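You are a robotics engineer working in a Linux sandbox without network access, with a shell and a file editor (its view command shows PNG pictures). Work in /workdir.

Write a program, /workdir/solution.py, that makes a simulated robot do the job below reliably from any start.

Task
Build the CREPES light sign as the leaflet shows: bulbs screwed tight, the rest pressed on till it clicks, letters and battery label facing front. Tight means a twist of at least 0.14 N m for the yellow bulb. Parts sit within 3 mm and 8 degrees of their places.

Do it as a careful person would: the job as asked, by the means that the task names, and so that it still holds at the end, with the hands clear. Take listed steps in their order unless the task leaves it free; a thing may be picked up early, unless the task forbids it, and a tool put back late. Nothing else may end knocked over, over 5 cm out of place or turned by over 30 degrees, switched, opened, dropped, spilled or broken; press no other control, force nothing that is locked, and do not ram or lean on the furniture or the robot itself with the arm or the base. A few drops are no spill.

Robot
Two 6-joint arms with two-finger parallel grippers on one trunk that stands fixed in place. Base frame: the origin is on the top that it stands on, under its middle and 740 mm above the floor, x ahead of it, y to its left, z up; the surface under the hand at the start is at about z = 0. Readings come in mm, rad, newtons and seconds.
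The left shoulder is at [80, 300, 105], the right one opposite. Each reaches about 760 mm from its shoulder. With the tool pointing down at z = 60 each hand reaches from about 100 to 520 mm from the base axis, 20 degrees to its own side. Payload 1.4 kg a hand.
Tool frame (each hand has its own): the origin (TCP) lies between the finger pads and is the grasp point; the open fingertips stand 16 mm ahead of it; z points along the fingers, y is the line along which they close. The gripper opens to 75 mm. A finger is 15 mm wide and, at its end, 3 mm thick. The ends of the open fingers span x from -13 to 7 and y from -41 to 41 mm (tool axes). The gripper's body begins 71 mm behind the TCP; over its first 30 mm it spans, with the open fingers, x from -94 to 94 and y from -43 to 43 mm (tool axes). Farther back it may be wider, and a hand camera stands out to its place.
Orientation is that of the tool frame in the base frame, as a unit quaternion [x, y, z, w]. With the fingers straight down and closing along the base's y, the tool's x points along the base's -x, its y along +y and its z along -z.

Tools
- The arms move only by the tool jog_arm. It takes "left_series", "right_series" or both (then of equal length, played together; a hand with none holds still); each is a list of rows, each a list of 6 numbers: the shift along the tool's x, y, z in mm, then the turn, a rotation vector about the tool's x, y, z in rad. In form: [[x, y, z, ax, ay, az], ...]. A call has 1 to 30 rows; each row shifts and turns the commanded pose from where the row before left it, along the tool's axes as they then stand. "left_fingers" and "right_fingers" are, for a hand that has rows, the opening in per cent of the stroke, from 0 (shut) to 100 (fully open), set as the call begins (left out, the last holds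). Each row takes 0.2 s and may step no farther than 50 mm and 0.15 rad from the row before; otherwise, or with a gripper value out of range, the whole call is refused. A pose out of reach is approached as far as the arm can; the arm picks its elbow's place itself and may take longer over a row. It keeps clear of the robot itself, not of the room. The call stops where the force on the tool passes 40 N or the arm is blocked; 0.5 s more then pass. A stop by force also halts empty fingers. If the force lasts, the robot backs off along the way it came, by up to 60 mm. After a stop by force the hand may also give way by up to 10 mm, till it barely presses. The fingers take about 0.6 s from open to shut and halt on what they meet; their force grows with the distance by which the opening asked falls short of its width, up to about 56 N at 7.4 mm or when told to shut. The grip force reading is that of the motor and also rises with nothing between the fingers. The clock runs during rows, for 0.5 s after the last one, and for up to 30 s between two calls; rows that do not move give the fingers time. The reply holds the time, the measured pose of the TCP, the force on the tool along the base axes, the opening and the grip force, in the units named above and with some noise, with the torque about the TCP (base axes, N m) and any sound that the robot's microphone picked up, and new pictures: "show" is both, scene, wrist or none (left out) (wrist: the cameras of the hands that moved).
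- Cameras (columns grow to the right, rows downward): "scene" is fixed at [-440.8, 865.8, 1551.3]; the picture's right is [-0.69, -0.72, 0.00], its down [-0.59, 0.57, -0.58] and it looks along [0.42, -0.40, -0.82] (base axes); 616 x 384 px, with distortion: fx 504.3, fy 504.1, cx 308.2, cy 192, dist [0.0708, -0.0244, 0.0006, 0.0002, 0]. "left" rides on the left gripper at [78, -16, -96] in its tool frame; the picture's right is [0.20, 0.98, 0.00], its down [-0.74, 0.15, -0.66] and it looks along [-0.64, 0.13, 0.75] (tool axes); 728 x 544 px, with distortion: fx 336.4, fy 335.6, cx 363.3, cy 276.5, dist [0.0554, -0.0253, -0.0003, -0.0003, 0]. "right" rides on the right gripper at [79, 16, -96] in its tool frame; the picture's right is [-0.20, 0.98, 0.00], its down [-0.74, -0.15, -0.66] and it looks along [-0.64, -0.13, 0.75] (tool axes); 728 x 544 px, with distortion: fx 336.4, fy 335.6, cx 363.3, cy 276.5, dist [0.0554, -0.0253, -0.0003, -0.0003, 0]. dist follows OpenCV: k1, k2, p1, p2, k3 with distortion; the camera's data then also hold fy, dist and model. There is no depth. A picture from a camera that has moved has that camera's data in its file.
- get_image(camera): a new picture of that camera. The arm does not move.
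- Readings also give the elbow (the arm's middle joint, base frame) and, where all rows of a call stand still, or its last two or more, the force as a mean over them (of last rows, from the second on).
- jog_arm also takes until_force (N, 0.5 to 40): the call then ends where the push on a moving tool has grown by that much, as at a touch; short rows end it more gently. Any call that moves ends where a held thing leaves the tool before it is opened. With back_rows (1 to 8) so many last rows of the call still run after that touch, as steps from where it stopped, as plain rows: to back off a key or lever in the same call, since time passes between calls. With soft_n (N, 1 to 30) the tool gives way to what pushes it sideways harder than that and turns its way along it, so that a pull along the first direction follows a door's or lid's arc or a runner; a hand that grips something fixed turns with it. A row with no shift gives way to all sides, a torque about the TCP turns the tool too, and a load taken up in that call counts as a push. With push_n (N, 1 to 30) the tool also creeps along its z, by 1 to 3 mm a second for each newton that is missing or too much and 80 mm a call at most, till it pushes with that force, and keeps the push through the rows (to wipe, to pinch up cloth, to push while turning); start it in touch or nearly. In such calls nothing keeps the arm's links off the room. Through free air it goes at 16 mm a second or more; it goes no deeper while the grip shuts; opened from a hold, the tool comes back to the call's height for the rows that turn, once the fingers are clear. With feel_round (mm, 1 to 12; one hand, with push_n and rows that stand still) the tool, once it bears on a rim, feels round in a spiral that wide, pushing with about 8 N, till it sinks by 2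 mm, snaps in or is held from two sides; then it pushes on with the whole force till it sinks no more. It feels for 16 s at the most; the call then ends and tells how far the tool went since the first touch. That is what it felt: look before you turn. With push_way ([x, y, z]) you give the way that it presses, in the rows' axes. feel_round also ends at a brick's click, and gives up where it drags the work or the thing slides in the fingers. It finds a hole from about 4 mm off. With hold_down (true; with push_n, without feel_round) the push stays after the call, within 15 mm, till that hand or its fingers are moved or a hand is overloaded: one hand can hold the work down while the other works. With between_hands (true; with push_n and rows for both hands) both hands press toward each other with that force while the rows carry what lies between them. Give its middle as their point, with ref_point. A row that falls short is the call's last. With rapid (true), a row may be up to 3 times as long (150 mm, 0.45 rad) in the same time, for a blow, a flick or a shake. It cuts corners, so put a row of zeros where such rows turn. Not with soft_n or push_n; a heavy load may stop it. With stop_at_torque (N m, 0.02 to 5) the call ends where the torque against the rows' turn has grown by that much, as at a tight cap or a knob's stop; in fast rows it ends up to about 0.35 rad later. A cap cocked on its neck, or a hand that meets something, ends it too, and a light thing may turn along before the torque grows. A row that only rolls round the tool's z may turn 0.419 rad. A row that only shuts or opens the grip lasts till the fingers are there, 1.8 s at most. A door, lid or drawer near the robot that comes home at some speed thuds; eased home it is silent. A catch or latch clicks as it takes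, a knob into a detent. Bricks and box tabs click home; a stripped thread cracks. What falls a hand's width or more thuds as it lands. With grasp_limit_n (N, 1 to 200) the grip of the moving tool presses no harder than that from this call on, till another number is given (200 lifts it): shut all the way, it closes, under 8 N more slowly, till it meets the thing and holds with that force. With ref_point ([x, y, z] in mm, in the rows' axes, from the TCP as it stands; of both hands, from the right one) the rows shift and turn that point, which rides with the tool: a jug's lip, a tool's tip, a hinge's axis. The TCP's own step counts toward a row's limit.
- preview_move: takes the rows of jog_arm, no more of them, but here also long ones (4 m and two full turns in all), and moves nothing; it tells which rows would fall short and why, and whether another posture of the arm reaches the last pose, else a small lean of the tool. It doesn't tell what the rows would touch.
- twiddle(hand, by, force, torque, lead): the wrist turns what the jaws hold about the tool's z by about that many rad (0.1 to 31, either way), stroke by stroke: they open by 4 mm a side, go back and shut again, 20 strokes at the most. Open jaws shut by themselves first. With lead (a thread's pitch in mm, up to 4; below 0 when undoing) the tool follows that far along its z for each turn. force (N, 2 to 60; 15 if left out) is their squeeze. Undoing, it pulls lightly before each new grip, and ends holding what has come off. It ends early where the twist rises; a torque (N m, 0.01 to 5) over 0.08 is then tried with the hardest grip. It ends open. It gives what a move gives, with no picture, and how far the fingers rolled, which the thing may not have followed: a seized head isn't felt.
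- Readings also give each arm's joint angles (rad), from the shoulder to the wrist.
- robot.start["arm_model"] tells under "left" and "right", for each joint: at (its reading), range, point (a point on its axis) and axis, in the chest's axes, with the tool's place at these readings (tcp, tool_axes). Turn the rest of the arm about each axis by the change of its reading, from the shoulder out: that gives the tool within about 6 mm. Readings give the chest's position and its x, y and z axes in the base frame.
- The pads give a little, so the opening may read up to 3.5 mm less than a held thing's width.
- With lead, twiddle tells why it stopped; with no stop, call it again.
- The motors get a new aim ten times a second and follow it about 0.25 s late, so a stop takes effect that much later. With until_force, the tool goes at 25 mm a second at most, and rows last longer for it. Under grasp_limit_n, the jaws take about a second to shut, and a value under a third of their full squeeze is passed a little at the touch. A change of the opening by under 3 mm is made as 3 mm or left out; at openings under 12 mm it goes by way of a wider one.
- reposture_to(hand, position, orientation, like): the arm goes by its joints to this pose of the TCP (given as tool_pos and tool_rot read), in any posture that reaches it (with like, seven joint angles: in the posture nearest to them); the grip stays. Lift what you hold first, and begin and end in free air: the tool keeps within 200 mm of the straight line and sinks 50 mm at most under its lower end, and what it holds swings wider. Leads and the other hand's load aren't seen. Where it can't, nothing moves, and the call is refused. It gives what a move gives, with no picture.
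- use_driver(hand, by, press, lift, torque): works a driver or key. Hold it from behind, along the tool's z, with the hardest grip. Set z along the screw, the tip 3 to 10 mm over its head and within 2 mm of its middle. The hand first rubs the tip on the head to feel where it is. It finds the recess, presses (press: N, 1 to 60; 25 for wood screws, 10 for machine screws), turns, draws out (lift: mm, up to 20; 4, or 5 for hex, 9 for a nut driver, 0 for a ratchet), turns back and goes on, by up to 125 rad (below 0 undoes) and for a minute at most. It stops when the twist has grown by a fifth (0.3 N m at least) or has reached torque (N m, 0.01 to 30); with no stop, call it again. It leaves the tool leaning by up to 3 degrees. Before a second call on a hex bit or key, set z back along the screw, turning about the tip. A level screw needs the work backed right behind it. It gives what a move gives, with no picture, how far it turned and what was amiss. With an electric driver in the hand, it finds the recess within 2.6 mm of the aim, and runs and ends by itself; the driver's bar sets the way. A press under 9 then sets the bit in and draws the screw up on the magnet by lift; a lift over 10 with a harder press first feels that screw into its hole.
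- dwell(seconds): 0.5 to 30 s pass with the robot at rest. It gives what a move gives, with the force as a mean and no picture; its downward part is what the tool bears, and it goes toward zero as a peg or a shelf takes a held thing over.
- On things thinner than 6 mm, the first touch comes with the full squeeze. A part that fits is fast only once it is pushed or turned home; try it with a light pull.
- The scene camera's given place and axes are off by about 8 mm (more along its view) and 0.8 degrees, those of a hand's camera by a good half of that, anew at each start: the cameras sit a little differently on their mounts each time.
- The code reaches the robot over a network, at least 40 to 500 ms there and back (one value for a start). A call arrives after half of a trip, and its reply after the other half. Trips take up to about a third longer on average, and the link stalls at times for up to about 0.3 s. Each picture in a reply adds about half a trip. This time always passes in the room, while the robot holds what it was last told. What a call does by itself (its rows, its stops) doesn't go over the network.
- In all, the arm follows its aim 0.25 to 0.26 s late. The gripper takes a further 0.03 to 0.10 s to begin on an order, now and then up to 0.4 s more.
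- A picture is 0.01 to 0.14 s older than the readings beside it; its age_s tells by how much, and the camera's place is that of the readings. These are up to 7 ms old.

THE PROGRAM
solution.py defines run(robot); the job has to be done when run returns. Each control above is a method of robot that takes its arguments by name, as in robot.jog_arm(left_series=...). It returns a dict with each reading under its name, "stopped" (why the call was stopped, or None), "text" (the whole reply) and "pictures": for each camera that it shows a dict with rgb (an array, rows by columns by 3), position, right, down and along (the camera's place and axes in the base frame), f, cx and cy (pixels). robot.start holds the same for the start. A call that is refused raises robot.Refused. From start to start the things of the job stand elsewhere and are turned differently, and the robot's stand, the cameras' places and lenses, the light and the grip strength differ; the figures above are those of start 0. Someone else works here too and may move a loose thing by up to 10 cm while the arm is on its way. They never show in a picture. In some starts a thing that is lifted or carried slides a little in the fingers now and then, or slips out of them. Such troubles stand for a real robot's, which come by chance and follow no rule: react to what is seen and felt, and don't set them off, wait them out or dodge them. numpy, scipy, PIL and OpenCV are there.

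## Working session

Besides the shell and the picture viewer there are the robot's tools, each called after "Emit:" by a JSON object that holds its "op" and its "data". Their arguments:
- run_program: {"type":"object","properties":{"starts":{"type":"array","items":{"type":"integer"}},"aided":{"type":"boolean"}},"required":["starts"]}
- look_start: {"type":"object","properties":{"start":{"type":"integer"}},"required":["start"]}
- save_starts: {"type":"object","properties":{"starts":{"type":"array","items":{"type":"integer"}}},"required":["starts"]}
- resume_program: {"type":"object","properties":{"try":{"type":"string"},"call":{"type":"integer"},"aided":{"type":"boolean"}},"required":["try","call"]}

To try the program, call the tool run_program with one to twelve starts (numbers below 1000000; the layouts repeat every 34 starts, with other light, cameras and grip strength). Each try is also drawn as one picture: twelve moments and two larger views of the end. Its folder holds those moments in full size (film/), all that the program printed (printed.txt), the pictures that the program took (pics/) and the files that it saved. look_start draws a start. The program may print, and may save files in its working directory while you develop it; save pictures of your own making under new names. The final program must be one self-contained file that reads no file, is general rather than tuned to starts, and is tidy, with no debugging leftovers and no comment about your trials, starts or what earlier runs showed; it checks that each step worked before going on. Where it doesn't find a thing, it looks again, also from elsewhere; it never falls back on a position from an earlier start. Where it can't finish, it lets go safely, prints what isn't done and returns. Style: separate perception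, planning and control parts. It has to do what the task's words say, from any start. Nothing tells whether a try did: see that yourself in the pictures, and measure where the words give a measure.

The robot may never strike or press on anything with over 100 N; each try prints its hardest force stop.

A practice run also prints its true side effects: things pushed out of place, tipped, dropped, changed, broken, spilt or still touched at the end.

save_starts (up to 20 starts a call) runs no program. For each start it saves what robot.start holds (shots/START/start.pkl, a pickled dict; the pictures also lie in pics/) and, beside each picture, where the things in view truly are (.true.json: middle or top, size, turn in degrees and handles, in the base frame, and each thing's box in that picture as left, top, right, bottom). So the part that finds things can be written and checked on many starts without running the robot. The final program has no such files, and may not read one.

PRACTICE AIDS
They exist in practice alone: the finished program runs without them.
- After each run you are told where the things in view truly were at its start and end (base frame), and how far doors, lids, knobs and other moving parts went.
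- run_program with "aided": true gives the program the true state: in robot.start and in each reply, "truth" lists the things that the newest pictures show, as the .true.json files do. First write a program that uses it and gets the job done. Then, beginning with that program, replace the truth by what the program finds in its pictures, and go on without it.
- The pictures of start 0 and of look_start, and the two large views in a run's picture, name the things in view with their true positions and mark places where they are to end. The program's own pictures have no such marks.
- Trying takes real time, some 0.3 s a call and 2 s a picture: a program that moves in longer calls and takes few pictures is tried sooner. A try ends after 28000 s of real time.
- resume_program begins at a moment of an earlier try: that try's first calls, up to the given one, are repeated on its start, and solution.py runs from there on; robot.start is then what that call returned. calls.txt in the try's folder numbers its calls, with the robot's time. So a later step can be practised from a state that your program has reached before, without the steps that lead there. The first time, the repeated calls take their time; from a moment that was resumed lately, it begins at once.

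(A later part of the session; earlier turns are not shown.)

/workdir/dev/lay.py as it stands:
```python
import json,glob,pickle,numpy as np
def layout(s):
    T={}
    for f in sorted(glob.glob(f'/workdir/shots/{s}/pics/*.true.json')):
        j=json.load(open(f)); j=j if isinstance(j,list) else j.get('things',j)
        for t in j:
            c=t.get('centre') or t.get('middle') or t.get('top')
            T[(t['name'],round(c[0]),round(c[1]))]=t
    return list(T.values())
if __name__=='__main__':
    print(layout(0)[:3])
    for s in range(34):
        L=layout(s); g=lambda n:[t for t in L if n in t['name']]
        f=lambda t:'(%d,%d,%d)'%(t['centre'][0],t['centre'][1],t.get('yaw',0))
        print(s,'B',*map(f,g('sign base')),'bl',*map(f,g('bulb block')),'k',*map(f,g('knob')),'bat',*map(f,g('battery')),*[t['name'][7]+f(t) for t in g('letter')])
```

```bash
cd /workdir; cat src/82*.py src/85*.py src/78*.py
```

```text
# ----------------------------------------------------------------------------------------------
# Control: pressing parts home
# ----------------------------------------------------------------------------------------------

PUSHES = (18.0, 26.0, 33.0)
# Where to try a part that does not go in, in mm along and across the camera's line of sight.
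NUDGES = ((0.0, 0.0), (1.6, 0.0), (-1.6, 0.0), (0.0, 1.6), (0.0, -1.6), (3.2, 0.0), (-3.2, 0.0))


class BaseAstray(Setback):
    """The sign's base is not where it was."""


class Fitter:
    """Lines a held part up with its seat on the base, lowers it and presses it till it clicks."""

    def __init__(self, mover):
        self.mover, self.rig, self.eyes, self.room = mover, mover.rig, mover.eyes, mover.room

    def locate(self, picture, seat):
        """A seat's pose as a picture shows it; if it shows too little of the base, as it is known."""
        hold, calibration = self.mover.hold, self.rig.calibration
        others = [(thing.kind.model, thing.pose) for thing in self.room.things if thing.seat]
        others += [(hold.thing.kind.model, hold.pose)] if hold else []
        fit = self.eyes.measure(picture, self.eyes.base, calibration.base, spread_of(1.0, 0.2), [14, 9, 6, 3, 2, 1.5], others)
        if fit.support < 0.3 and fit.shown > 40:
            raise BaseAstray("the base is not where it was")
        distance, angle = apart(calibration.base @ seat.frame, picture.camera @ fit.seen_from @ seat.frame)
        if fit.support < 0.45 or fit.count < 25 or angle > 0.06:
            return calibration.base @ seat.frame
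        if distance > 8.0:
            calibration.release_base()
        self.eyes.learn(picture, fit)
        self.room.follow_base()
        return picture.camera @ fit.seen_from @ seat.frame

    def goal(self, seat):
        """Looks at the held part and its seat; returns the pose that the part is to have there."""
        hold = self.mover.hold
        picture = self.eyes.picture(hold.arm)
        self.mover.regard(picture)
        goal = self.locate(picture, seat)
        if hold.thing.kind.round:
            goal = goal @ pose(turn(2, heading(inverse(goal) @ hold.pose)))
        reach, tool = self.mover.reach(hold.arm, hold.thing), hold.tool_for(goal)
        if reach.room(tool) < -0.04 or reach.clearance(tool, hold.grip.width) < -5.0:
            raise NoWay(f"the {hold.thing.kind.name} has slid too far in the fingers")
        return goal

    def approach(self, seat, target, lift):
        """Carries the held part to its seat, with a halt to look on the way down; returns its pose there."""
        self.mover.carry_over(target, lift, seat.lead + 11.0, 32.0)
        goal = self.goal(seat)
        self.mover.carry_over(goal, 0.0, seat.lead + 11.0)
        return goal

    def align(self, seat, descent, goal):
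        """Brings the held part just over its seat by eye; returns the pose that it is to have there."""
        hold = self.mover.hold
        for count in range(6):
            self.mover.checked(descent.hover(hold.tool_for(shift(0, 0, seat.lead + 4.0) @ goal)))
            goal = self.goal(seat)
            error, leeway = to_step(inverse(goal) @ hold.pose), 1.0 + 0.3 * count
            if np.hypot(*error[:2]) < 0.6 * leeway and norm(error[3:]) < 0.016 * leeway:
                return goal
        raise Setback(f"the {hold.thing.kind.name} could not be lined up")

    def entries(self, seat, goal, depth, within):
        """Lowers the held part till it is that near its goal, trying round it; yields the descent each time it is."""
        hold = self.mover.hold
        descent = Descent(hold.arm, hold.tool_for(goal))
        for along, across in NUDGES:
            goal = self.align(seat, descent, goal)
            sight = unit((goal - hold.arm.tool @ hold.arm.mount)[:3, 3] * [1, 1, 0])
            nudged = shift(*along * sight + across * np.cross(UP, sight)) @ goal
            if along or across:
                self.mover.checked(descent.hover(hold.tool_for(shift(0, 0, seat.lead + 4.0) @ nudged), look=False))
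            self.mover.checked(descent.sink(hold.tool_for(shift(0, 0, -depth) @ nudged)))
            if (hold.pose - goal)[2, 3] < within:
                yield descent, goal
            self.mover.checked(descent.sink(hold.tool_for(shift(0, 0, seat.lead + 8.0) @ nudged)))

    def press_home(self, seat, goal):
        """Presses the held part, which hangs over its seat, till it clicks, and lets go of it."""
        hold, self.rig.heard = self.mover.hold, ""
        for descent, goal in self.entries(seat, goal, 0.0, 0.55 * seat.lead):
            tool = shift(0, 0, (goal - hold.pose)[2, 3]) @ hold.arm.tool
            for force in PUSHES:
                if self.rig.clicked or descent.bear(tool, (tool @ hold.in_tool)[:3, 3], force):
                    break
            descent.bear(tool, goal[:3, 3], 0.0)
            self.mover.checked()
            if self.rig.clicked:
                hold.thing.seated = True
                self.mover.let_go(goal, opening_for(hold.grip.width, True), seat)
                return
        raise Setback(f"the {hold.thing.kind.name} did not click home")
# ----------------------------------------------------------------------------------------------
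# Control: screwing in a bulb
# ----------------------------------------------------------------------------------------------

STROKE_GAP = 2 * GLOBE_RADIUS + 17.0
# The squeeze (N) and the twist that ends a stroke (N m): for running the bulb down, and for making it tight.
SPINNING, TIGHTENING = (12.0, 0.2), (28.0, 0.33)


class Screwer:
    """Sets a bulb into its socket and turns it tight, stroke by stroke."""

    def __init__(self, fitter):
        self.fitter, self.mover = fitter, fitter.mover
        self.rig, self.eyes, self.room = fitter.rig, fitter.eyes, fitter.room

    def set_in(self, seat, goal):
        """Stands the held bulb, which hangs over a socket, on its thread and lets go of it."""
        for _, goal in self.fitter.entries(seat, goal, 2.0, 3.5):
            self.mover.let_go(goal, STROKE_GAP, seat)
            return
        raise Setback("the bulb did not go into its socket")

    def inspect(self, arm, thing):
        """Measures a bulb in its socket; returns its pose and how far it has still to sink."""
        picture = self.eyes.picture(arm)
        socket = self.fitter.locate(picture, thing.seat)
        rise = self.eyes.find_on_seat(picture, thing.kind, thing.seat, socket)
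        if rise is None:
            thing.seat, thing.dropped = None, True
            self.room.lose(thing)
            raise Setback("the bulb is not in its socket")
        thing.pose = socket @ shift(0, 0, rise)
        return thing.pose, rise + THREAD_LENGTH

    def screw_tight(self, thing):
        """Turns a bulb that stands in its socket till the twist rises, and checks that it has gone down."""
        reaches, planned = self.mover.reaches(thing), thing.pose
        hand, tools = best_stroke(reaches, planned, STROKE_GAP, [hand for hand, grip in thing.shunned if grip is None])
        if len(tools) < 6:
            raise Setback("there is no room to turn the bulb")
        thing.shunned.append((hand, None))
        arm = self.mover.working_arm(hand)
        self.mover.travel(arm, reaches[hand].joints(reaches[hand].eased(tools[0] @ shift(0, 0, -BACK_OFF))), STROKE_GAP)
        found, left = self.inspect(arm, thing)
        tools, sunk = shift(*(found - planned)[:3, 3]) @ tools, 0.0
        self.mover.move(arm, arm.line(arm.tool, tools[0], (12.0, 0.04)))
        tight = False
        while not tight and sunk < left + 6.0:
            turned, twisted = self.turn(arm, sinking(tools, sunk, left), FAST, *SPINNING)
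            sunk += turned * THREAD_PITCH / (2 * np.pi)
            if twisted or sunk > left + 1.5:
                turned, tight = self.turn(arm, sinking(tools, sunk, left), STEADY, *TIGHTENING, span=12)
                sunk += 0.2 + turned * THREAD_PITCH / (2 * np.pi)
        if tight and sunk < left - 5.0:
            self.turn(arm, sinking(tools, sunk, left)[::-1], FAST, TIGHTENING[0], 1.0)
        self.mover.back_off(arm, look=True)
        if self.inspect(arm, thing)[1] > 4.0 or not tight:
            raise Setback("the bulb has not turned tight")
        thing.seated = True

    def turn(self, arm, stroke, pace, squeeze, twist, span=None):
        """Swings the open hand back, grips the globe, turns it and opens; returns the angle and if the twist rose."""
        nearest = np.argmin(norm(to_step(inverse(arm.tool) @ stroke)[:, 3:], axis=1))
        first = max(min(nearest, len(stroke) - span), 0) if span else 0
        if nearest > first:
            self.mover.move(arm, paced(arm.as_read(stroke[first:nearest + 1][::-1]), SWIFT, True), rapid=True)
        arm.grip(0.0, grasp_limit_n=squeeze)
        if abs(arm.gap - 2 * GLOBE_RADIUS + 1.0) > 5.0:
            self.mover.back_off(arm, STROKE_GAP)
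            raise Setback("the bulb was not gripped")
        stopped = arm.jog(paced(arm.as_read(stroke[first:][:span]), pace, True), stop_at_torque=twist)
        reached = np.argmin(norm(to_step(inverse(arm.tool) @ stroke)[:, 3:], axis=1))
        arm.grip(STROKE_GAP)
        return (reached - first) * SWEEP_STEP, "torque" in (stopped or "")
# ----------------------------------------------------------------------------------------------
# Perception: what is known of the table
# ----------------------------------------------------------------------------------------------

LEVELS, TALLEST, WALL = (0, 45, 70, 100, 135, 175, 220), 275, 900
ZONE_MARGIN = 120.0


class Room:
    """The parts, the sign's base, and a bound on the height of all else; places not seen count as taken."""

    def __init__(self, calibration, base):
        self.calibration, self.base, self.base_skin = calibration, base, base.skin(2)
        self.things, self.lost, self.seats = [], [], seats()
        self.landmarks = [np.array([x, side * y]) for side in (-1, 1) for x, y in ((-60, 360), (260, 420), (420, 300))]
        self.fixtures, self.accounted = np.zeros((2,) + MAP_SHAPE, np.int16)
        for x, y, radius, top in ((0, 0, 52, 260), (ARM_FOOT[0], ARM_FOOT[1], 56, 150), (ARM_FOOT[0], -ARM_FOOT[1], 56, 150)):
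            stamp_column(self.fixtures, x, y, radius, top)
        for y in np.linspace(-1.1, 1.1, 21) * ARM_FOOT[1]:
            stamp_column(self.accounted, 0, y, 150, TALLEST)
        plate = np.mgrid[-38:39:2, -102:103:2, -100:-99].reshape(3, -1).T
        stamp_points(self.fixtures, np.vstack([plate + ARM_FOOT * [1, side, 1] for side in (-1, 1)]))
        self.forget_space()

    def forget_space(self):
        self.ceiling = np.full(np.divide(MAP_SHAPE, 2).astype(int), TALLEST, np.int16)

    def carve(self, picture, floor):
        """Lowers the bound wherever a picture looks through empty space, for each pixel down to its floor."""
        for level in LEVELS:
            cells = np.argwhere(self.ceiling > level)
            points = np.c_[MAP_CORNER + 2 * MAP_CELL * (cells + 0.5), np.full(len(cells), level)]
            pixels = picture.pixels_of(points)
            through = picture.shows(pixels) & (unit(picture.camera[:3, 3] - points)[:, 2] > 0.38)
            through[through] = floor[tuple(pixels[through, ::-1].round().astype(int).T)] <= level
            self.ceiling[tuple(cells[through].T)] = level

    def unexplained(self):
        """The bound on heights, but for what the base, the parts and the robot account for."""
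        accounted, ceiling = self.accounted.copy(), self.ceiling.repeat(2, 0).repeat(2, 1)
        if self.calibration.sightings:
            outline = np.int32(map_cells(carry(self.calibration.base, self.base.corners * [1.1, 1.3, 0]))[::-1]).T.copy()
            cv2.fillConvexPoly(accounted, cv2.convexHull(outline), 100)
        return ceiling * (ceiling > np.maximum(accounted, self.accounted))

    def lacks(self, kind):
        return KIT_COUNTS[kind.name] - sum(thing.kind is kind for thing in self.things)

    def loose(self, kind):
        return [thing for thing in self.things if thing.kind is kind and not thing.seated]

    def empty_seats(self, kind):
        return [seat for seat in self.seats if seat.kind == kind.name and all(thing.seat is not seat for thing in self.things)]

    def follow_base(self):
        """Moves the parts that stand on the base along with it."""
        for thing in self.things:
            if thing.seat:
                thing.pose = self.calibration.base @ thing.seat.frame @ shift(0, 0, (thing.pose - thing.seat.frame)[2, 3])

    def enter(self, thing):
        self.things.append(thing)
        self.landmarks.append(thing.middle[:2])
        stamp_column(self.accounted, *thing.middle[:2], 25 + 0.5 * np.ptp(carry(thing.pose, thing.kind.shell)[:, :2], 0).max(), 100)
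        self.lost = [other for other in self.lost if self.lacks(other.kind)]
        if thing.kind.name == "bulb" and thing.upright and not thing.seat:
            stamp_column(self.fixtures, *thing.middle[:2], 54, BLOCK_TOP + 1)

    def lose(self, thing):
        """Strikes a part off; bulbs that stand in one block go astray together."""
        in_block = [other for other in self.loose(thing.kind) if thing.kind.name == "bulb" and other.seat is None
                    and abs(other.pose[2, 3] - BLOCK_FLOOR) < 8]
        for other in in_block if thing in in_block else [thing]:
            self.things.remove(other)
            self.lost.append(other)

    def rename(self, thing, kind):
        """Settles which letter a part is; the least credible one of that kind takes over its former name."""
        namesakes = [other for other in self.loose(kind) if other.credit < np.inf]
        if kind is not thing.kind and not self.lacks(kind):
            if not namesakes:
                return
            min(namesakes, key=lambda other: other.credit).kind = thing.kind
        thing.kind, thing.credit = kind, np.inf

    def zone(self, margin):
        """The part of the room round the robot and the kit; walls may stand beyond it."""
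        places = list(self.landmarks)
        if self.calibration.sightings:
            places += list(carry(self.calibration.base, self.base.corners)[:, :2])
        hull = cv2.convexHull(np.int32(map_cells(np.array(places))[::-1]).T.copy())
        zone = cv2.fillConvexPoly(np.zeros(MAP_SHAPE, np.uint8), hull, 1)
        return cv2.polylines(zone, [hull], True, 1, int(2 * margin / MAP_CELL)) > 0

    def heights(self, without=(), coming=()):
        """The map of heights without some parts, and with others that are yet to come."""
        others = self.unexplained()
        others = cv2.dilate(cv2.morphologyEx(others * (others > LEVELS[1]), cv2.MORPH_OPEN, disc(3)), disc(7))
        heights = np.where(self.zone(ZONE_MARGIN), np.maximum(others, self.fixtures), np.int16(WALL))
        if self.calibration.sightings:
            stamp_points(heights, carry(self.calibration.base, self.base_skin))
        for thing in [*self.things, *coming]:
            if thing not in without:
                stamp_points(heights, carry(thing.pose, thing.kind.skin))
        for thing in self.lost:
            stamp_column(heights, *thing.middle[:2], 140, 90 if thing.upright else 40)
        return heights

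    def free_spots(self, thing, count=26):
        """Places on the bare table, with their distance from anything else, the roomiest first."""
        bare = cv2.morphologyEx(np.uint8(self.unexplained() == 0), cv2.MORPH_CLOSE, disc(4))
        free = (self.heights([thing]) == 0) & (bare > 0)
        places = np.mgrid[160:640:20, -580:581:20].reshape(2, -1).T.astype(float)
        width = ndimage.distance_transform_edt(free)[map_cells(places)] * MAP_CELL
        radius = foot_distance(places)
        merit = np.where((width > 48) & (radius > 190) & (radius < 570), np.minimum(width, 130), -1.0)
        merit *= self.zone(30.0)[map_cells(places)]
        spots = []
        while len(spots) < count and merit.max() > 0:
            best = merit.argmax()
            spots.append((places[best], width[best]))
            merit[np.linalg.norm(places - places[best], axis=1) < 70] = -1.0
        return spots
```

```bash
cd /workdir; cat dev/trace.py; cat dev/w.py; ls runs | tail -12; cd dev; python3 trace.py 012_start3 44 54
```

```text
from u import *
def trace(run,a,b):
    L=pickle.load(open(f'/workdir/runs/{run}/log.pkl','rb'));aim={h:tool(L[0][2],h) for h in HANDS}
    for i,(n,kw,o) in enumerate(L):
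        for h in HANDS:
            if h+'_series' in kw or kw.get('hand')==h:
                old=aim[h]
                for r in kw.get(h+'_series',[]): aim[h]=aim[h]@from_step(np.array(r,float))
                T=tool(o,h)
                if a<=i<=b: print(i,n[:3],h[0],'%.1f'%o['time'],len(kw.get(h+'_series',[])),'cmd',(aim[h]-old)[:3,3].round(1),'pos',T[:3,3],'err',(T-aim[h])[:3,3].round(1),'dq',((arm_joints(h,T)-arm_joints(h,aim[h]))*57.3).round(1),'F',o[h+'_wrist_force'],{k:v for k,v in kw.items() if 'series' not in k and k not in('show','push_way')})
                if o['stopped'] or 'push_n' in kw or n!='jog_arm': aim[h]=T
if __name__=='__main__': trace(sys.argv[1],int(sys.argv[2]),int(sys.argv[3]))
import sys,time,traceback,pickle,re,os,builtins
np.set_printoptions(precision=1,suppress=True,linewidth=200)
_D=np.array([1,1,1,57.3,57.3,57.3]);_N=[];_S={'i':0,'t':0}
def note(*a): _N.append('%d %.0fs '%(_S['i'],_S['t'])+' '.join('%.2f'%x if isinstance(x,float) else str(x) for x in a))
_P=[];CAP=2200
class Cap(BaseException): pass
def print(*a,**k): note('PRINT',*a);_P.append(str(a[0]))
class Rec:
    def __init__(s,robot): s.r=robot;s.start=robot.start;s.Refused=robot.Refused;s.log=[('start',{},s.slim(robot.start))]
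    def slim(s,o): return {**o,'pictures':{h:{k:v for k,v in p.items() if k!='rgb'} for h,p in (o.get('pictures') or {}).items()}}
    def __getattr__(s,name):
        def f(**kw):
            if _S['t']>CAP or len(_P)>14: raise Cap
            o=getattr(s.r,name)(**kw);s.log.append((name,kw,s.slim(o)));_S.update(i=len(s.log)-1,t=o.get('time',0))
            extra=[l for l in o['text'].split('\n') if not re.match(r'(time|left_|right_|chest|\w+ joints allow|stops so far|truth)',l)]
            if extra: note('  REPLY',' | '.join(extra)[:260])
            return o
        return f
def hook(cls,name,after,before=None):
    old=getattr(cls,name)
    def new(self,*a,**k):
        b=before(self,*a,**k) if before else None
        r=old(self,*a,**k)
        try: after(self,r,b,*a,**k)
        except Exception as x: note('hook',name,repr(x))
        return r
    setattr(cls,name,new)
def tru(rig,name,p):
    w={'bulb':'yellow'}.get(name,name if len(name)>1 else 'letter '+name.lower());T=[t for t in rig.reply.get('truth',[]) if w in t['name']]
    if not T: return ''
    t=min(T,key=lambda t:norm(np.array(t['centre'])-p));return 'TRUE %s yaw %s tilt %s'%(t['centre'],t['yaw'],t['tilt'])
hook(Scout,'look',lambda s,r,b,w,*a:note('look',w.distance,*[(p.arm.hand,p.camera[:3,3].round().tolist()) for p in r]))
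hook(Eyes,'search_base',lambda s,f,b,p:f and note('  base',p.arm.hand,f.support,f.count))
hook(Scout,'_study',lambda s,r,b,*a,**k:note('things',*['%s(%d,%d)%.1f%s'%(t.kind.name[:3],*t.middle[:2],t.credit,'' if nearest_rest(t.kind,t.pose)[0] is t.kind.rests[0] else '*') for t in s.room.things if t not in b]),lambda s,*a,**k:list(s.room.things))
hook(Strategist,'to_seat',lambda s,r,b,th,seat:note('PLAN',seat.name,r[0].middle.round(),*['%s/%d>%s%s'%(c.hand[0],57.3*np.arccos(-c.grip.tool[2,2].clip(-1,1)),c.target[:3,3].round(),'u' if c.target[2,2]>.9 else 'l') for c in r[1]],'cpu %.1f'%(time.process_time()-b)),lambda *a:time.process_time())
hook(Strategist,'aside',lambda s,c,b,t,p:note('ASIDE',t.kind.name,t.middle.round(),c and '%s>%s'%(c.hand[0],c.target[:3,3].round())))
hook(Strategist,'drag',lambda s,d,b,t,*a:note('DRAG',t.kind.name,t.middle.round(),*a,d and '%s %s %d'%(d.hand,d.pull.round(),57.3*np.arccos(-d.tool[2,2])),'cpu %.1f'%(time.process_time()-b)),lambda *a:time.process_time())
hook(Eyes,'find_nearby',lambda s,r,b,p,k,g,*a:note('  sight',k.name,r[0].support,r[0].count,to_step(inverse(g)@p.camera@r[0].seen_from)*_D))
hook(Eyes,'find_held',lambda s,r,b,p,k,g:note('  held','SLID' if r[1] else '',to_step(r[0]@inverse(g))*_D,'gap',p.gap,*['%.2f/%d'%(f.support,f.count) for f in _S.pop('fits',[])]))
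hook(Eyes,'measure_held',lambda s,r,b,*a:_S.setdefault('fits',[]).append(r))
hook(Eyes,'read_label',lambda s,r,b,p,f:note('  label',None if r is None else (r[2,2].round(),(r[:3,1]@f[:3,1]).round())))
hook(Mover,'take',lambda s,r,b,t,tr:note('  took',s.hold.arm.gap,to_step(s.hold.in_tool@tr.grip.tool)*_D,'F',s.hold.arm.value('wrist_force')))
hook(Mover,'put_down',lambda s,r,b,t:note('  put'))
hook(Mover,'drag',lambda s,r,b,t,d:note('  dragged to',t.middle.round()))
def _loc(s,r,b,p,seat):
    h=s.mover.hold
    e=to_step(inverse(r@pose(turn(2,heading(inverse(r)@h.pose)*h.thing.kind.round)))@h.pose)*_D if h else ''
    note('  seat',e,'%.2f/%d'%(_S['m'].support,_S['m'].count),'moved',(inverse(b)@r)[:3,3],tru(s.rig,h.thing.kind.name,r[:3,3]) if h else '')
hook(Eyes,'measure',lambda s,r,*a,**k:_S.update(m=r));hook(Fitter,'locate',_loc,lambda s,p,seat:s.rig.calibration.base@seat.frame)
hook(Fitter,'align',lambda s,r,*a:_S.update(goal=r,mover=s.mover))
hook(Calibration,'release_base',lambda *a:note('BASE RELEASED'))
def _err(): h=_S['mover'].hold;return to_step(inverse(_S['goal'])@h.pose)*_D,h.arm.value('wrist_force')
hook(Descent,'sink',lambda s,r,b,t:note('  sink',*_err()))
hook(Descent,'bear',lambda s,r,b,t,p,f:note('  bear',f,*_err()))
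hook(Screwer,'inspect',lambda s,r,b,a,t:note('  bulb left',r[1],'%.2f/%d'%(_S['m'].support,_S['m'].count),tru(s.rig,'bulb',t.middle)))
hook(Screwer,'turn',lambda s,r,b,a,st,p,sq,tw,**k:note('  turn',sq,len(st),'%.0f deg'%(57.3*r[0]),r[1],_S.get('tq')))
def _jog(s,r,b,ends,gap=None,look=False,**o):
    if 'stop_at_torque' in o: _S['tq']='tq %s F %s gf %s'%(s.value('torque'),s.value('wrist_force'),s.value('finger_force'))
    elif norm(s.value('wrist_force'))>14 and not sys._getframe(2).f_code.co_name=='bear': note('  FORCE',s.value('wrist_force'),sys._getframe(2).f_code.co_name)
hook(Arm,'jog',_jog);hook(Arm,'resume',lambda *a:note('  RESUME'))
hook(Job,'fill',lambda s,r,b,seat:note('DONE' if seat not in s.open_seats() else 'FAILED',seat.name))
_run=run
def run(robot):
    robot=Rec(robot);t0=time.time();note(os.getcwd())
    try:
        if 'variant' in globals(): variant(robot)
        _run(robot)
    except Cap: note('CAP');_P.append('CAP')
    except Exception: note(traceback.format_exc());builtins.print(traceback.format_exc()[-500:])
    finally:
        note('real',time.time()-t0,'cpu',time.process_time());builtins.print(_N[-1],len(_P),'prints, last:',_P[-1:])
        if type(robot.r).__name__!="Replay": pickle.dump(robot.log,open('log.pkl','wb'));open('notes.txt','w').write('\n'.join(_N)+'\n')
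009_start13
009_start22
009_start3
009_start5
010_start0
011_start22
012_start0
012_start1
012_start13
012_start22
012_start3
012_start5
44 jog l 166.3 4 cmd [ -1.3  -0.6 -22.8] pos [235.4  59.1  25.7] err [1.3 0.5 5. ] dq [ 0.  -0.2 -0.7  1.2  0.6  0.3] F [-1.3, -0.7, 7.9] {}
45 jog l 167.8 1 cmd [0. 0. 0.] pos [234.6  59.5  26.4] err [0.5 0.9 5.7] dq [ 0.3 -0.2 -0.7  1.4  1.   0.4] F [-0.1, 0.7, 0.2] {'left_fingers': 96.0}
46 jog l 168.8 2 cmd [-7.3 -7.9 45.7] pos [227.1  51.2  64.1] err [ 0.3  0.6 -2.2] dq [-0.1  0.2  0.4 -0.3  0.  -0.3] F [-0.1, 0.5, -1.1] {}
47 jog l 176.1 28 cmd [ 60.6  60.1 -10.3] pos [287.5 111.8  55.8] err [ 0.1  1.1 -0.2] dq [ 0.   0.1 -0.3  0.3  0.4 -0.3] F [-0.1, -0.2, 1.0] {'left_fingers': 90.66666666666667}
48 jog l 177.7 4 cmd [-13.5  -7.1 -34.4] pos [275.7 108.8  24.6] err [1.9 5.2 3. ] dq [-0.3 -0.4 -0.9  1.6  1.7 -0.3] F [5.6, 0.3, 20.9] {}
49 jog l 178.5 1 cmd [-1.8 -5.3 -2.8] pos [274.8 108.7  21.3] err [ 2.8 10.4  2.5] dq [-0.3 -0.8 -1.3  2.4  3.9 -0.2] F [8.4, 2.0, 29.6] {}
50 jog l 179.5 2 cmd [-0.9 -5.1  0.7] pos [274.  108.3  20. ] err [ 2.9 15.1  0.5] dq [-0.3 -0.9 -1.6  3.3  6.1  0. ] F [9.3, 3.3, 33.4] {}
51 jog l 182.8 1 cmd [0. 0. 0.] pos [274.1 109.3  19.6] err [ 3.  16.1  0.1] dq [-0.4 -0.8 -1.7  3.4  6.3 -0.1] F [1.3, 0.2, 0.6] {'grasp_limit_n': 45.0, 'left_fingers': 0.0}
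52 jog l 184.1 1 cmd [0. 0. 0.] pos [273.4 109.2  20.3] err [ 2.3 16.   0.8] dq [-0.2 -0.6 -2.1  4.   6.4 -0.2] F [-1.4, 0.1, -0.2] {'left_fingers': 90.66666666666667}
53 jog l 185.1 2 cmd [16.5 27.9 38.1] pos [290.5 130.5  59.6] err [2.9 9.4 2.1] dq [ 0.8 -0.1 -2.5  2.8  5.7  1.5] F [-0.2, 0.1, -0.3] {}
54 jog l 192.3 28 cmd [ 1.6  4.4 -3.8] pos [292.6 137.9  59. ] err [ 3.4 12.4  5.3] dq [ 1.   0.5 -2.7  3.3  5.9  1.6] F [0.2, -0.7, 0.4] {'left_fingers': 90.66666666666667}
```

```bash
cd /workdir; cat dev/dry.py; cat /tmp/d1.txt /tmp/d2.txt | cut -c1-250
```

```text
"""dry run: python3 dry.py [-v] layouts... ; kinematic robot, true-pose eyes"""
from u import *
import sol,builtins,traceback,types
from lay import layout
V='-v' in sys.argv
W=types.SimpleNamespace()
def say(*a):
    W.log.append(' '.join(map(str,a)))
    if V: builtins.print('%4d'%W.robot.t,*a,flush=True)
sol.print=lambda *a:(W.bad.append(str(a[0])),say('PRINT',*a))
class Fake:
    class Refused(Exception): pass
    def __init__(s):
        s.T={h:pose(turn(1,np.pi),[397,298*SIDE[h],132]) for h in HANDS};s.gap={h:75. for h in HANDS};s.t=0;s.n=0;s.pics=0;s.start=s.reply(None)
    def reply(s,stopped):
        o={'stopped':stopped,'pictures':{h:None for h in HANDS}}
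        for h in HANDS: o.update({h+'_tool_pos':s.T[h][:3,3].copy(),h+'_tool_rot':Rotation.from_matrix(s.T[h][:3,:3]).as_quat(),h+'_finger_gap':s.gap[h]})
        return o
    def jog_arm(s,**kw):
        h=[h for h in HANDS if h+'_series' in kw][0];s.t+=.8;s.n+=1;s.pics+='show' in kw
        if h+'_fingers' in kw:
            g=kw[h+'_fingers']*.75;s.gap[h]=W.width-1 if g==0 and 'grasp_limit_n' in kw else g;s.t+=.7
        for r in kw[h+'_series']:
            new=s.T[h]@from_step(np.array(r));s.t+=.2
            if 'stop_at_torque' in kw:
                W.turned-=Rotation.from_matrix(new[:3,:3]@s.T[h][:3,:3].T).as_rotvec()[2]
                if W.turned>19: W.turned=19;return s.reply('the torque grew')
            W.sweep+=[blend(s.T[h],new,k) for k in (.33,.66,1)];s.T[h]=new;q=arm_joints(h,new)
            if joint_room(q)<-.05: W.warn.add('joint%d'%np.argmin(np.minimum(q-JOINT_LOW,JOINT_HIGH-q)));say('joint limit',h,np.degrees(q).round())
            if body_gap(h,q)<-3: W.warn.add('body');say('body',h,body_gap(h,q))
        collide(s,h);return s.reply(None)
def collide(s,h):
    T=np.array(W.sweep);W.sweep=[];job=W.job;hold=job.mover.hold
    if not job.rig.calibration.sightings or sys._getframe(4).f_code.co_name=='bear': return
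    H=W.true.copy();sh=job.rig.arms[h].shape
    for t in job.room.things+job.room.lost:
        if not(hold and t is hold.thing) and t is not W.target: stamp_points(H,carry(t.pose,t.kind.skin))
    for n,P in (('hand',carry(T,sh.opened(s.gap[h]))),('arm',sh.arm(arm_joints(h,T))))+((('load',carry(T,carry(hold.in_tool,hold.thing.kind.shell))),) if hold and hold.arm.hand==h and sys._getframe(4).f_code.co_name in('move','travel') else ()):
        P=P[6:] if n=='load' and len(P)>6 and hold.thing.kind.name=='bulb' else P;d=(P[...,2]-H[map_cells(P)]);k=np.unravel_index(d.argmin(),d.shape)
        if d.min()<-3: W.warn.add('HIT-'+n);say('HIT',n,h,P[k].round(),d.min().round(),[sys._getframe(k).f_code.co_name for k in (4,5,6,7)])
def mount(s,arm):
    y=-SIDE[arm.hand];R=np.array([[-.2*y,.98,0],[-.74,-.15*y,-.66],[-.64,-.13*y,.75]]).T
    arm.mount=pose(Rotation.from_matrix(R).as_matrix(),[78,16*y,-96]);arm.mount_support=1
Eyes.find_mount=mount
class Pic:
    def __init__(s,arm): s.arm=arm;s.camera=arm.tool@arm.mount
    def pixels_of(s,p): return p
    def shows(s,p): return np.ones(len(p))
Eyes.picture=lambda s,arm:Pic(arm)
def survey(s):
    K=s.eyes.kinds;L=W.L;room=s.room;b=[t for t in L if 'sign base' in t['name']][0];C=s.rig.calibration
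    C.values[-3:]=*b['centre'][:2],np.radians(b['yaw']);C.sightings=[None]
    for t in L:
        n=t['name'];c=t['centre'];T=on_table(c[0],c[1],np.radians(t['yaw']))
        k=K[n[7].upper()] if 'letter' in n else K['battery'] if 'battery' in n else K['knob'] if 'knob' in n else K['bulb'] if 'yellow' in n else None
        if k and room.lacks(k) and not any(norm(o.middle[:2]-c[:2])<10 for o in room.things): room.enter(Thing(k,T@k.rests[0]))
    for k in K.values():
        if room.lacks(k): W.warn.add('truth lacks '+k.name)
    H=cv2.dilate(truemap([t for t in L if 'block' not in t['name']]),disc(8))[::2,::2];lv=np.array(LEVELS+(TALLEST,))
    room.ceiling[:]=lv[np.searchsorted(lv,np.minimum(H,TALLEST))];room.ceiling[:52]=TALLEST
    W.true=np.zeros(MAP_SHAPE,np.int16)
    for arm in s.rig.arms.values(): s.mover.rise(arm,325)
    W.robot.t=100;W.true=truemap(L);stamp_points(W.true,carry(C.base,room.base_skin))
Scout.survey=survey
Scout.look_round=lambda s,w,any_rest=False:(say('look round',len(s.look(w))),setattr(W,'word',W.word+'?'))
def find_lost(s):
    for t in list(s.room.lost):
        for arm in s.rig.arms.values(): s.mover.rise(arm,125.)
        s.look(Wish(table_points(t.middle,130,26),270));s.room.lost.remove(t);s.room.enter(Thing(t.kind,t.pose))
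Scout.find_lost=find_lost
Eyes.find_nearby=lambda s,p,k,g,*a:(Fit(g,None,1.,99,99),g)
def label(s,p,frame):
    m=s.kinds['battery'].model.middle;true=frame@shift(*m)@pose(W.flip)@shift(*-m)
    if unit(p.camera[:3,3]-carry(true,[0,-14,56]))@-true[:3,1]>.2: W.flip=np.eye(3);return true
Eyes.read_label=label
def sight(s,arm,thing,source): thing.pose=source;return source
Mover.sight=sight;Mover.regard=lambda s,p:None
Fitter.locate=lambda s,p,seat:s.rig.calibration.base@seat.frame
Eyes.find_on_seat=lambda s,p,k,seat,place:-W.turned/19*11.5
def wrapm(cls,name,before):
    old=getattr(cls,name)
    def new(s,*a,**k): before(s,*a,**k);return old(s,*a,**k)
    setattr(cls,name,new)
def lean(T): return '%d'%np.degrees(np.arccos(np.clip(-T[2,2],-1,1)))
def take(s,t,tr):
    W.width=tr.grip.width;W.turned=0;W.word+=('+'+t.kind.name[0] if sys._getframe(3).f_code.co_name=='move_aside' else '')+tr.hand[0]+(lean(tr.grip.tool) if tr.station.seat else '')
    say('take',t.kind.name,tr.hand,t.middle.round(),lean(tr.source@tr.grip.tool),'->',tr.target[:3,3].round(),lean(tr.target@tr.grip.tool),'up' if tr.target[2,2]>.9 else 'lying')
wrapm(Mover,'take',take)
wrapm(Mover,'sight',lambda s,a,t,*x:setattr(W,'target',t));wrapm(Screwer,'inspect',lambda s,a,t:setattr(W,'target',t))
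wrapm(Mover,'travel',lambda s,*a,**k:setattr(W,'target',None))
wrapm(Mover,'drag',lambda s,t,d:(say('drag',t.kind.name,d.hand,t.middle.round(),d.pull.round(),lean(d.tool)),setattr(W,'word',W.word+'~%s%s/%d'%(t.kind.name[0],lean(d.tool),norm(d.pull)))))
wrapm(Descent,'bear',lambda s,*a:setattr(s.arm.rig,'heard','snap'))
wrapm(Screwer,'turn',lambda s,arm,st,*a,**k:(setattr(W,'width',39),setattr(W,'word',W.word+'.')))
wrapm(Job,'fill',lambda s,seat:setattr(W,'word',W.word+' '+seat.kind[:2]+':'))
def dry(n,flip):
    W.__dict__.update(L=layout(n),robot=Fake(),log=[],bad=[],warn=set(),word='',turned=0,width=0,flip=turn(1,np.pi*flip));t=time.process_time()
    W.sweep=[];W.target=None;job=W.job=Job(W.robot)
    try: job.build()
    except Setback as x: W.bad.append('STOP '+str(x))
    except Exception: traceback.print_exc()
    left=[s.name for s in job.open_seats()]
    builtins.print(n,'OK' if not left else 'FAIL %s'%left,'%ds %dc %dp cpu%d'%(W.robot.t,W.robot.n,W.robot.pics,time.process_time()-t),W.word.replace('.',''),*W.warn,len(W.bad),*sorted(set(W.bad))[:3],flush=True)
    return job
if __name__=='__main__':
    for n in [int(a) for a in sys.argv[1:] if a!='-v'] or range(34): dry(n%34,(n+n//34)%2)
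9 OK 1075s 368c 92p cpu57 ~R22/100 bu:r32 bu:r24 bu:r15 bu:r7 kn:rl0 ba:rrrl0 C:lrl21 R:rl21 E:ll13 P:lll6 E:ll6 S:ll7 HIT-load 0
2 FAIL ['bulb 1'] 1050s 351c 94p cpu150 ~P17/100~P17/99 bu:l32l32l40l40l32l32l48l48l40l40l48l48l32l32l48l48 bu:r48 bu:r48 bu:r40 kn:l7 ba:ll15~P57/100 C:lrl7 R:lrl7 E:lrl7 P:rll14 E:???~E68/80~E63/200lrl14 S:lrl21 HIT-load HIT-hand HIT-arm 18 P: no f
8 OK 1127s 385c 98p cpu65 ~R0/100 bu:r24 bu:r7 bu:r24 bu:r24 kn:rl0 ba:rr0 C:lrl7 R:ll0 E:lrl7 P:lll21 E:~E22/120llr21 S:llr13 HIT-load 0
0 OK 1013s 348c 89p cpu49  bu:r15 bu:r0 bu:r7 bu:r7 kn:rl15 ba:rr0 C:ll7 R:ll7 E:ll7 P:~P45/120ll7 E:ll14 S:llr13 HIT-load 0
1 OK 1112s 383c 93p cpu79 ~P5/40 bu:r24 bu:r7 bu:r7 bu:r7 kn:r32 ba:rrrrr7 C:ll21 R:lll42 E:llr42 P:llr32 E:~E28/120lr32 S:lr24 HIT-load 0
3 OK 1117s 381c 97p cpu62  bu:r7 bu:r0 bu:r0 bu:r7 kn:r15 ba:?~b45/220rrrlr0 C:llr35 R:lrr21 E:lr13 P:?~P28/99lr13 E:lr6 S:lr6 HIT-load 0
4 OK 1030s 358c 91p cpu45  bu:r0 bu:r0 bu:r0 bu:r0 kn:r32 ba:rlr0 C:ll35 R:llr21 E:rr28 P:llr13 E:llr15 S:lr15 HIT-load 0
5 OK 1110s 386c 97p cpu52  bu:r15 bu:r7 bu:r0 bu:r7 kn:r15 ba:rrrrr0 C:lll14 R:lll21 E:ll28 P:~P40/120llr13 E:lr13 S:llr13 HIT-load 0
6 OK 1078s 375c 95p cpu58 ~P11/59 bu:r7 bu:r0 bu:r0 bu:r0 kn:r0 ba:rrrr32 C:llr7 R:lr7 E:llr14 P:lr14 E:llr21 S:lr35 HIT-load 0
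7 FAIL ['bulb 4'] 2309s 650c 283p cpu118  bu:r24 bu:r15 bu:r15 bu:????????????????????????????????????????????????????????????????????????????????????????????????????????????????????????????????????????????????????????????????????????????????????????
17 OK 1094s 368c 94p cpu51 ~k28/59 bu:r7 bu:r0 bu:r0 bu:r0 kn:r15 ba:rrllr0 C:lr21 R:llr13 E:lr6 P:lr6 E:~E34/80lr6 S:lr6 HIT-load 0
18 OK 1010s 347c 84p cpu63  bu:r15 bu:r7 bu:r0 bu:r7 kn:r15 ba:rr0 C:lrr21 R:ll35 E:ll28 P:ll21 E:llr0 S:lr7 HIT-load 0
19 OK 1092s 373c 97p cpu82  bu:r7 bu:r0 bu:r0 bu:r0 kn:~k17/80rl7 ba:lllr0 C:lll7 R:lll7 E:ll7 P:ll14 E:lrr13 S:ll21 HIT-load 0
20 OK 1004s 357c 93p cpu68  bu:r7 bu:r0 bu:r0 bu:r0 kn:r0 ba:rrr24 C:lll7 R:lll7 E:ll7 P:~P22/59lll14 E:ll21 S:lll35 HIT-load 0
21 OK 1092s 373c 93p cpu76  bu:r24 bu:r15 bu:r7 bu:r7 kn:r32 ba:rrrrl0 C:ll35 R:lll21 E:lr13 P:lrl13 E:~E34/140lll13 S:ll0 HIT-load 0
23 FAIL ['battery'] 1083s 370c 100p cpu94  bu:r7 bu:r0 bu:r7 bu:r7 kn:r0 ba:~b22/80rrr+Cl???? C:lr28 R:~R40/100llr7 E:lr14 P:lr14 E:lr21 S:lll28 HIT-load 0
24 FAIL ['letter 2 (R)'] 1144s 386c 110p cpu51 +kr bu:r15l0 bu:r40 bu:r32 bu:r15 kn:rl0 ba:~b28/60rr15 C:lrl15 R:???+Sl~R0/40?~R0/40~R0/40?~R0/40~R0/40?~R0/40~R0/40?~R0/40 E:ll21 P:ll35 E:ll35 S:lr42 HIT-load 0
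25 OK 1030s 362c 93p cpu50  bu:r7 bu:r7 bu:r0 bu:r7 kn:r0 ba:rrll0 C:llr6 R:lll21 E:ll13 P:lll6 E:ll6 S:ll6 HIT-load 0
27 OK 1118s 388c 97p cpu66 ~E11/40 bu:r32 bu:r15 bu:r7 bu:r0 kn:rl0 ba:rrrr7 C:lrl15 R:ll14 E:lll28 P:llr35 E:llr28 S:lr13 HIT-load 0
28 FAIL ['bulb 1'] 1054s 363c 102p cpu114 +Rl+Sl+Rl+Sl bu:l32l32l24l24l31l31l40l40l40l40l32l32l24l24r7l0 bu:l0 bu:r24 bu:r7 kn:???~k28/180l7 ba:rr7+Rl+Sl C:lll15 R:ll15 E:lrl14 P:lll28 E:lrl14 S:lr35 HIT-load 18 R: no free way for the right arm S: no
```

```bash
cd /workdir/dev; (timeout 100 python3 dry.py -v 2 2>&1 | head -24 | cut -c1-200); cat ../src/66*.py; cat ../src/10*.py | sed -n 60,157p
```

```text
 100 drag P left [592. 102.  13.] [-85. -53.   0.] 17
 100 PRINT P: no free way for the right arm
 100 drag P left [592. 102.  13.] [-83. -56.   0.] 17
 100 PRINT P: no free way for the right arm
 100 take bulb left [ 323. -211.   37.] 32 -> [259. 310.  42.] 32 up
 100 PRINT bulb 1: no free way for the right arm
 100 take bulb left [ 323. -211.   37.] 32 -> [259. 310.  42.] 32 up
 100 PRINT bulb 1: no free way for the right arm
 100 take bulb left [ 323. -211.   37.] 40 -> [259. 310.  42.] 40 up
 100 PRINT bulb 1: no free way for the right arm
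 100 take bulb left [ 323. -211.   37.] 40 -> [259. 310.  42.] 40 up
 100 PRINT bulb 1: no free way for the right arm
 100 take bulb left [ 323. -211.   37.] 32 -> [259. 310.  42.] 32 up
 100 PRINT bulb 1: no free way for the right arm
 100 take bulb left [ 323. -211.   37.] 32 -> [259. 310.  42.] 32 up
 100 PRINT bulb 1: no free way for the right arm
 100 take bulb left [ 323. -211.   37.] 48 -> [259. 310.  42.] 48 up
 100 PRINT bulb 1: no free way for the right arm
 100 take bulb left [ 323. -211.   37.] 48 -> [259. 310.  42.] 48 up
 100 PRINT bulb 1: no free way for the right arm
 100 take bulb left [ 323. -211.   37.] 40 -> [259. 310.  42.] 40 up
 100 PRINT bulb 1: no free way for the right arm
 100 take bulb left [ 323. -211.   37.] 40 -> [259. 310.  42.] 40 up
 100 PRINT bulb 1: no free way for the right arm
# ----------------------------------------------------------------------------------------------
# Planning: turning a bulb, and drawing a far part nearer
# ----------------------------------------------------------------------------------------------

SWEEP_STEP = np.radians(5.0)


def sinking(tools, sunk, deepest):
    """The poses of a stroke as they follow the thread down from that deep."""
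    depths = sunk + np.arange(len(tools)) * SWEEP_STEP * THREAD_PITCH / (2 * np.pi)
    return pose(position=-np.outer(np.minimum(depths, deepest), UP)) @ tools


def longest_stroke(reach, axis, tool, gap):
    """The poses of the longest clockwise turn that a tool pose can make about a frame's z, from wherever."""
    tools = axis @ pose(turn(2, -SWEEP_STEP * np.arange(144))) @ inverse(axis) @ tool
    free = (reach.room(tools) > 0.05) & (reach.joints(tools)[:, 2] > 0.6)
    free[free] = reach.clearance(tools[free], gap) > 2.0
    labels, count = ndimage.label(free)
    return tools[labels == 1 + np.argmax(np.bincount(labels)[1:])][:46] if count else tools[:0]


def best_stroke(reaches, bulb, gap, tried):
    """The hand and the tool poses that turn a standing bulb with the fewest strokes and the least lean."""
    options = []
    for hand, lean in product(HANDS, np.radians(np.arange(-48, 49, 4))):
        tool = bulb @ pose(turn(1, np.pi + lean), GLOBE_CENTRE * UP) @ shift(0, 0, -2)
        tools = longest_stroke(reaches[hand], bulb, tool, gap)
        options.append((len(tools) * 0.75 ** tried.count(hand) - 20 * abs(lean), hand, tools))
    return max(options, key=lambda option: option[0])[1:]


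@dataclass
class Drag:
    """A tool pose with the shut fingertips on top of a part, and the pull along the table."""
    hand: str
    tool: np.ndarray
    pull: np.ndarray


def pressing_place(kind, frame, way):
    """A flat place on top of a part, so far behind its middle that it does not tip when it is drawn along a way."""
    heights = np.zeros(MAP_SHAPE, np.int16)
    stamp_points(heights, carry(frame, kind.skin))
    low, high = cv2.erode(heights, disc(2)), cv2.dilate(heights, disc(2))
    cells = np.argwhere((low > 0.5 * heights.max()) & (high - low <= 6))
    places = np.c_[MAP_CORNER + MAP_CELL * (cells + 0.5), heights[tuple(cells.T)] - 1.0]
    wanted = carry(frame, kind.model.middle) - 0.45 * heights.max() * way
    return places[norm(places - wanted, axis=1).argmin()]


def pressing_tools(hand, place):
    """Tool poses in which the shut fingertips touch a place from above, and how awkward each is."""
    outward = place - ARM_FOOT * [1, SIDE[hand], 1]
    aside, tilt, roll = np.mgrid[-0.9:0.91:0.45, -0.9:1.31:0.1, -2:3].reshape(3, -1)
    rotations = turn(2, np.arctan2(outward[1], outward[0]) + aside) @ turn(1, np.pi - tilt) @ turn(2, roll * np.pi / 4)
    front, back = FINGER[0][1:3], FINGER[1][2]
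    tips = carry(pose(rotations), [(x, y, FINGER[0][0]) for x in front for y in (-2.8, 2.8)])
    weights = np.exp(-tips[..., 2:] + tips[..., 2:].min(1, keepdims=True))
    lowest = np.sum(tips * weights, 1) / weights.sum(1)
    steep = carry(pose(rotations), [back, 0.0, FINGER[1][0]])[:, 2] > lowest[:, 2] + 8.0
    return pose(rotations, place - lowest)[steep], (np.abs(tilt) + 0.15 * np.abs(aside) + 0.02 * np.abs(roll))[steep]


def drag_along(reaches, kind, frame, pull):
    """The handiest way to draw a part along the table by a pull, or None."""
    place, options = pressing_place(kind, frame, unit(pull)), []
    for hand, reach in reaches.items():
        tools, costs = pressing_tools(hand, place)
        ends = np.stack([tools, shift(*pull) @ tools])
        roomy = reach.lifting_room(ends, 12.0).min(0) > 0.04
        tools, costs = tools[roomy], costs[roomy]
        if len(tools):
            along = pose(position=np.outer(np.linspace(0, 1, 2 + int(norm(pull) / 25)), pull))[:, None] @ tools
            clear = np.minimum(reach.clearance(along, 0.0).min(0), reach.entry_clearance(tools, 0.0))
            costs = np.where((clear > 3.0) & (reach.room(along).min(0) > 0.04), costs + 0.005 * np.maximum(14 - clear, 0) ** 2, np.inf)
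            options.append((costs.min(), Drag(hand, tools[costs.argmin()], pull)))
    cost, drag = min(options, key=lambda option: option[0], default=(np.inf, None))
    return drag if np.isfinite(cost) else None


def free_pulls(terrain, kind, frame, random):
    """For each of some directions, the pulls (the least first) by which a part can slide without meeting anything."""
    outline = carry(frame, kind.shell) * [1, 1, 0] + 9 * UP
    for angle in (random.uniform() + np.arange(24)) * np.pi / 12:
        pulls = np.outer(np.arange(0, 261, 20), turn(2, angle)[:, 0])
        beside = terrain.clearance(outline + pulls[:, None])
        yield pulls[np.logical_and.accumulate(beside >= min(beside[0], 8.0))]
    return np.arctan2(frame[..., 1, 0], frame[..., 0, 0])


def to_step(frame):
    """A pose as six numbers: shift, then rotation vector."""
    turns = Rotation.from_matrix(frame[..., :3, :3].reshape(-1, 3, 3)).as_rotvec()
    return np.concatenate([frame[..., :3, 3], turns.reshape(frame.shape[:-2] + (3,))], -1)


def from_step(step):
    return pose(Rotation.from_rotvec(step[3:]).as_matrix(), step[:3])


def blend(start, end, share):
    """The pose that share of the way along the straight line and the shortest turn."""
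    return start @ from_step(share * to_step(inverse(start) @ end))


def apart(a, b):
    """Distance and angle between two poses."""
    step = to_step(inverse(a) @ b)
    return np.linalg.norm(step[:3]), np.linalg.norm(step[3:])


def unit(vectors):
    vectors = np.asarray(vectors, float)
    return vectors / np.maximum(np.linalg.norm(vectors, axis=-1, keepdims=True), 1e-9)


def wrap(angle):
    return (angle + np.pi) % (2 * np.pi) - np.pi


def swing(source, target):
    """The smallest rotation that takes one direction to another."""
    axis = np.cross(unit(source), unit(target))
    angle = np.arctan2(np.linalg.norm(axis), unit(source) @ unit(target))
    return Rotation.from_rotvec(unit(axis) * angle).as_matrix()


def arm_chain(hand, joints):
    """The tool pose, and a point on each joint's axis and that axis, for stacked joint angles."""
    side = SIDE[hand]
    q = np.moveaxis(np.asarray(joints, float), -1, 0)
    yaw = turn(2, -side * q[0])
    foot = np.broadcast_to(ARM_FOOT * [1, side, 1], yaw.shape[:-1])
    shoulder = foot + SHOULDER_OFFSET * yaw[..., 0]
    elbow = shoulder + UPPER_ARM * (yaw @ turn(1, q[1]))[..., 2]
    knuckle = elbow + FOREARM * (yaw @ turn(1, q[1] + q[2] - FOREARM_BEND))[..., 2]
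    pitched = yaw @ turn(1, q[1] + q[2] + q[3])
    wrist = knuckle + WRIST_LINK * pitched[..., 2]
    tool = pitched @ turn(0, -side * (q[4] - np.pi / 2)) @ turn(2, -side * q[5])
    points = np.stack([foot, shoulder, elbow, knuckle, wrist, wrist], -2)
    axes = np.stack([-side * yaw[..., 2], yaw[..., 1], yaw[..., 1], yaw[..., 1],
                     -side * pitched[..., 0], -side * tool[..., 2]], -2)
    return pose(tool, wrist + tool @ WRIST_TO_TCP), points, axes


def arm_pose(hand, joints):
    return arm_chain(hand, joints)[0]


def arm_joints(hand, tool):
    """Elbow-up joint angles for stacked tool poses; beyond reach the elbow bends the wrong way."""
    side = SIDE[hand]
    rotation = tool[..., :3, :3]
    wrist = tool[..., :3, 3] - rotation @ WRIST_TO_TCP - ARM_FOOT * [1, side, 1]
    yaw = np.arctan2(wrist[..., 1], wrist[..., 0])
    local = turn(2, -yaw) @ rotation
    sway = -np.arcsin(np.clip(local[..., 1, 2], -1, 1))
    pitch = np.arctan2(local[..., 0, 2], local[..., 2, 2])
    roll = np.arctan2(local[..., 1, 0], local[..., 1, 1])
    out = np.hypot(wrist[..., 0], wrist[..., 1]) - SHOULDER_OFFSET - WRIST_LINK * np.sin(pitch)
    high = wrist[..., 2] - WRIST_LINK * np.cos(pitch)
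    cosine = (out ** 2 + high ** 2 - UPPER_ARM ** 2 - FOREARM ** 2) / (2 * UPPER_ARM * FOREARM)
    bend = np.arccos(np.clip(cosine, -1, 1)) - np.clip(cosine - 1, 0, 1)
    lift = np.arctan2(out, high) - np.arctan2(FOREARM * np.sin(bend), UPPER_ARM + FOREARM * np.cos(bend))
    elbow = bend + FOREARM_BEND
    return np.stack([-side * yaw, lift, elbow, wrap(pitch - lift - elbow), np.pi / 2 - side * sway, -side * roll], -1)


def foot_distance(points):
    """How far points lie, along the table, from the nearer arm's foot."""
    return np.linalg.norm(points[..., None, :2] - ARM_FOOT[:2] * [[1, 1], [1, -1]], axis=-1).min(-1)


def body_gap(hand, joints):
    """How far (mm) a hand stays from where the robot would halt it, to keep clear of its own foot and post."""
    tool, points, _ = arm_chain(hand, joints)
    offset = carry(tool, [-25.0, 0.0, -75.0]) - ARM_FOOT * [1, SIDE[hand], 0]
    foot = np.hypot(norm(offset[..., :2], axis=-1), np.maximum(offset[..., 2] - 80.0, 0.0))
    post = np.minimum(norm(points[..., 3:5, :2], axis=-1).min(-1), norm(tool[..., :2, 3], axis=-1))
    return np.minimum(foot - 175.0, post - 105.0)


def joint_room(joints):
    """How far (rad) stacked joint angles stay from their limits."""
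    return np.minimum(joints - JOINT_LOW, JOINT_HIGH - joints).min(-1)
```

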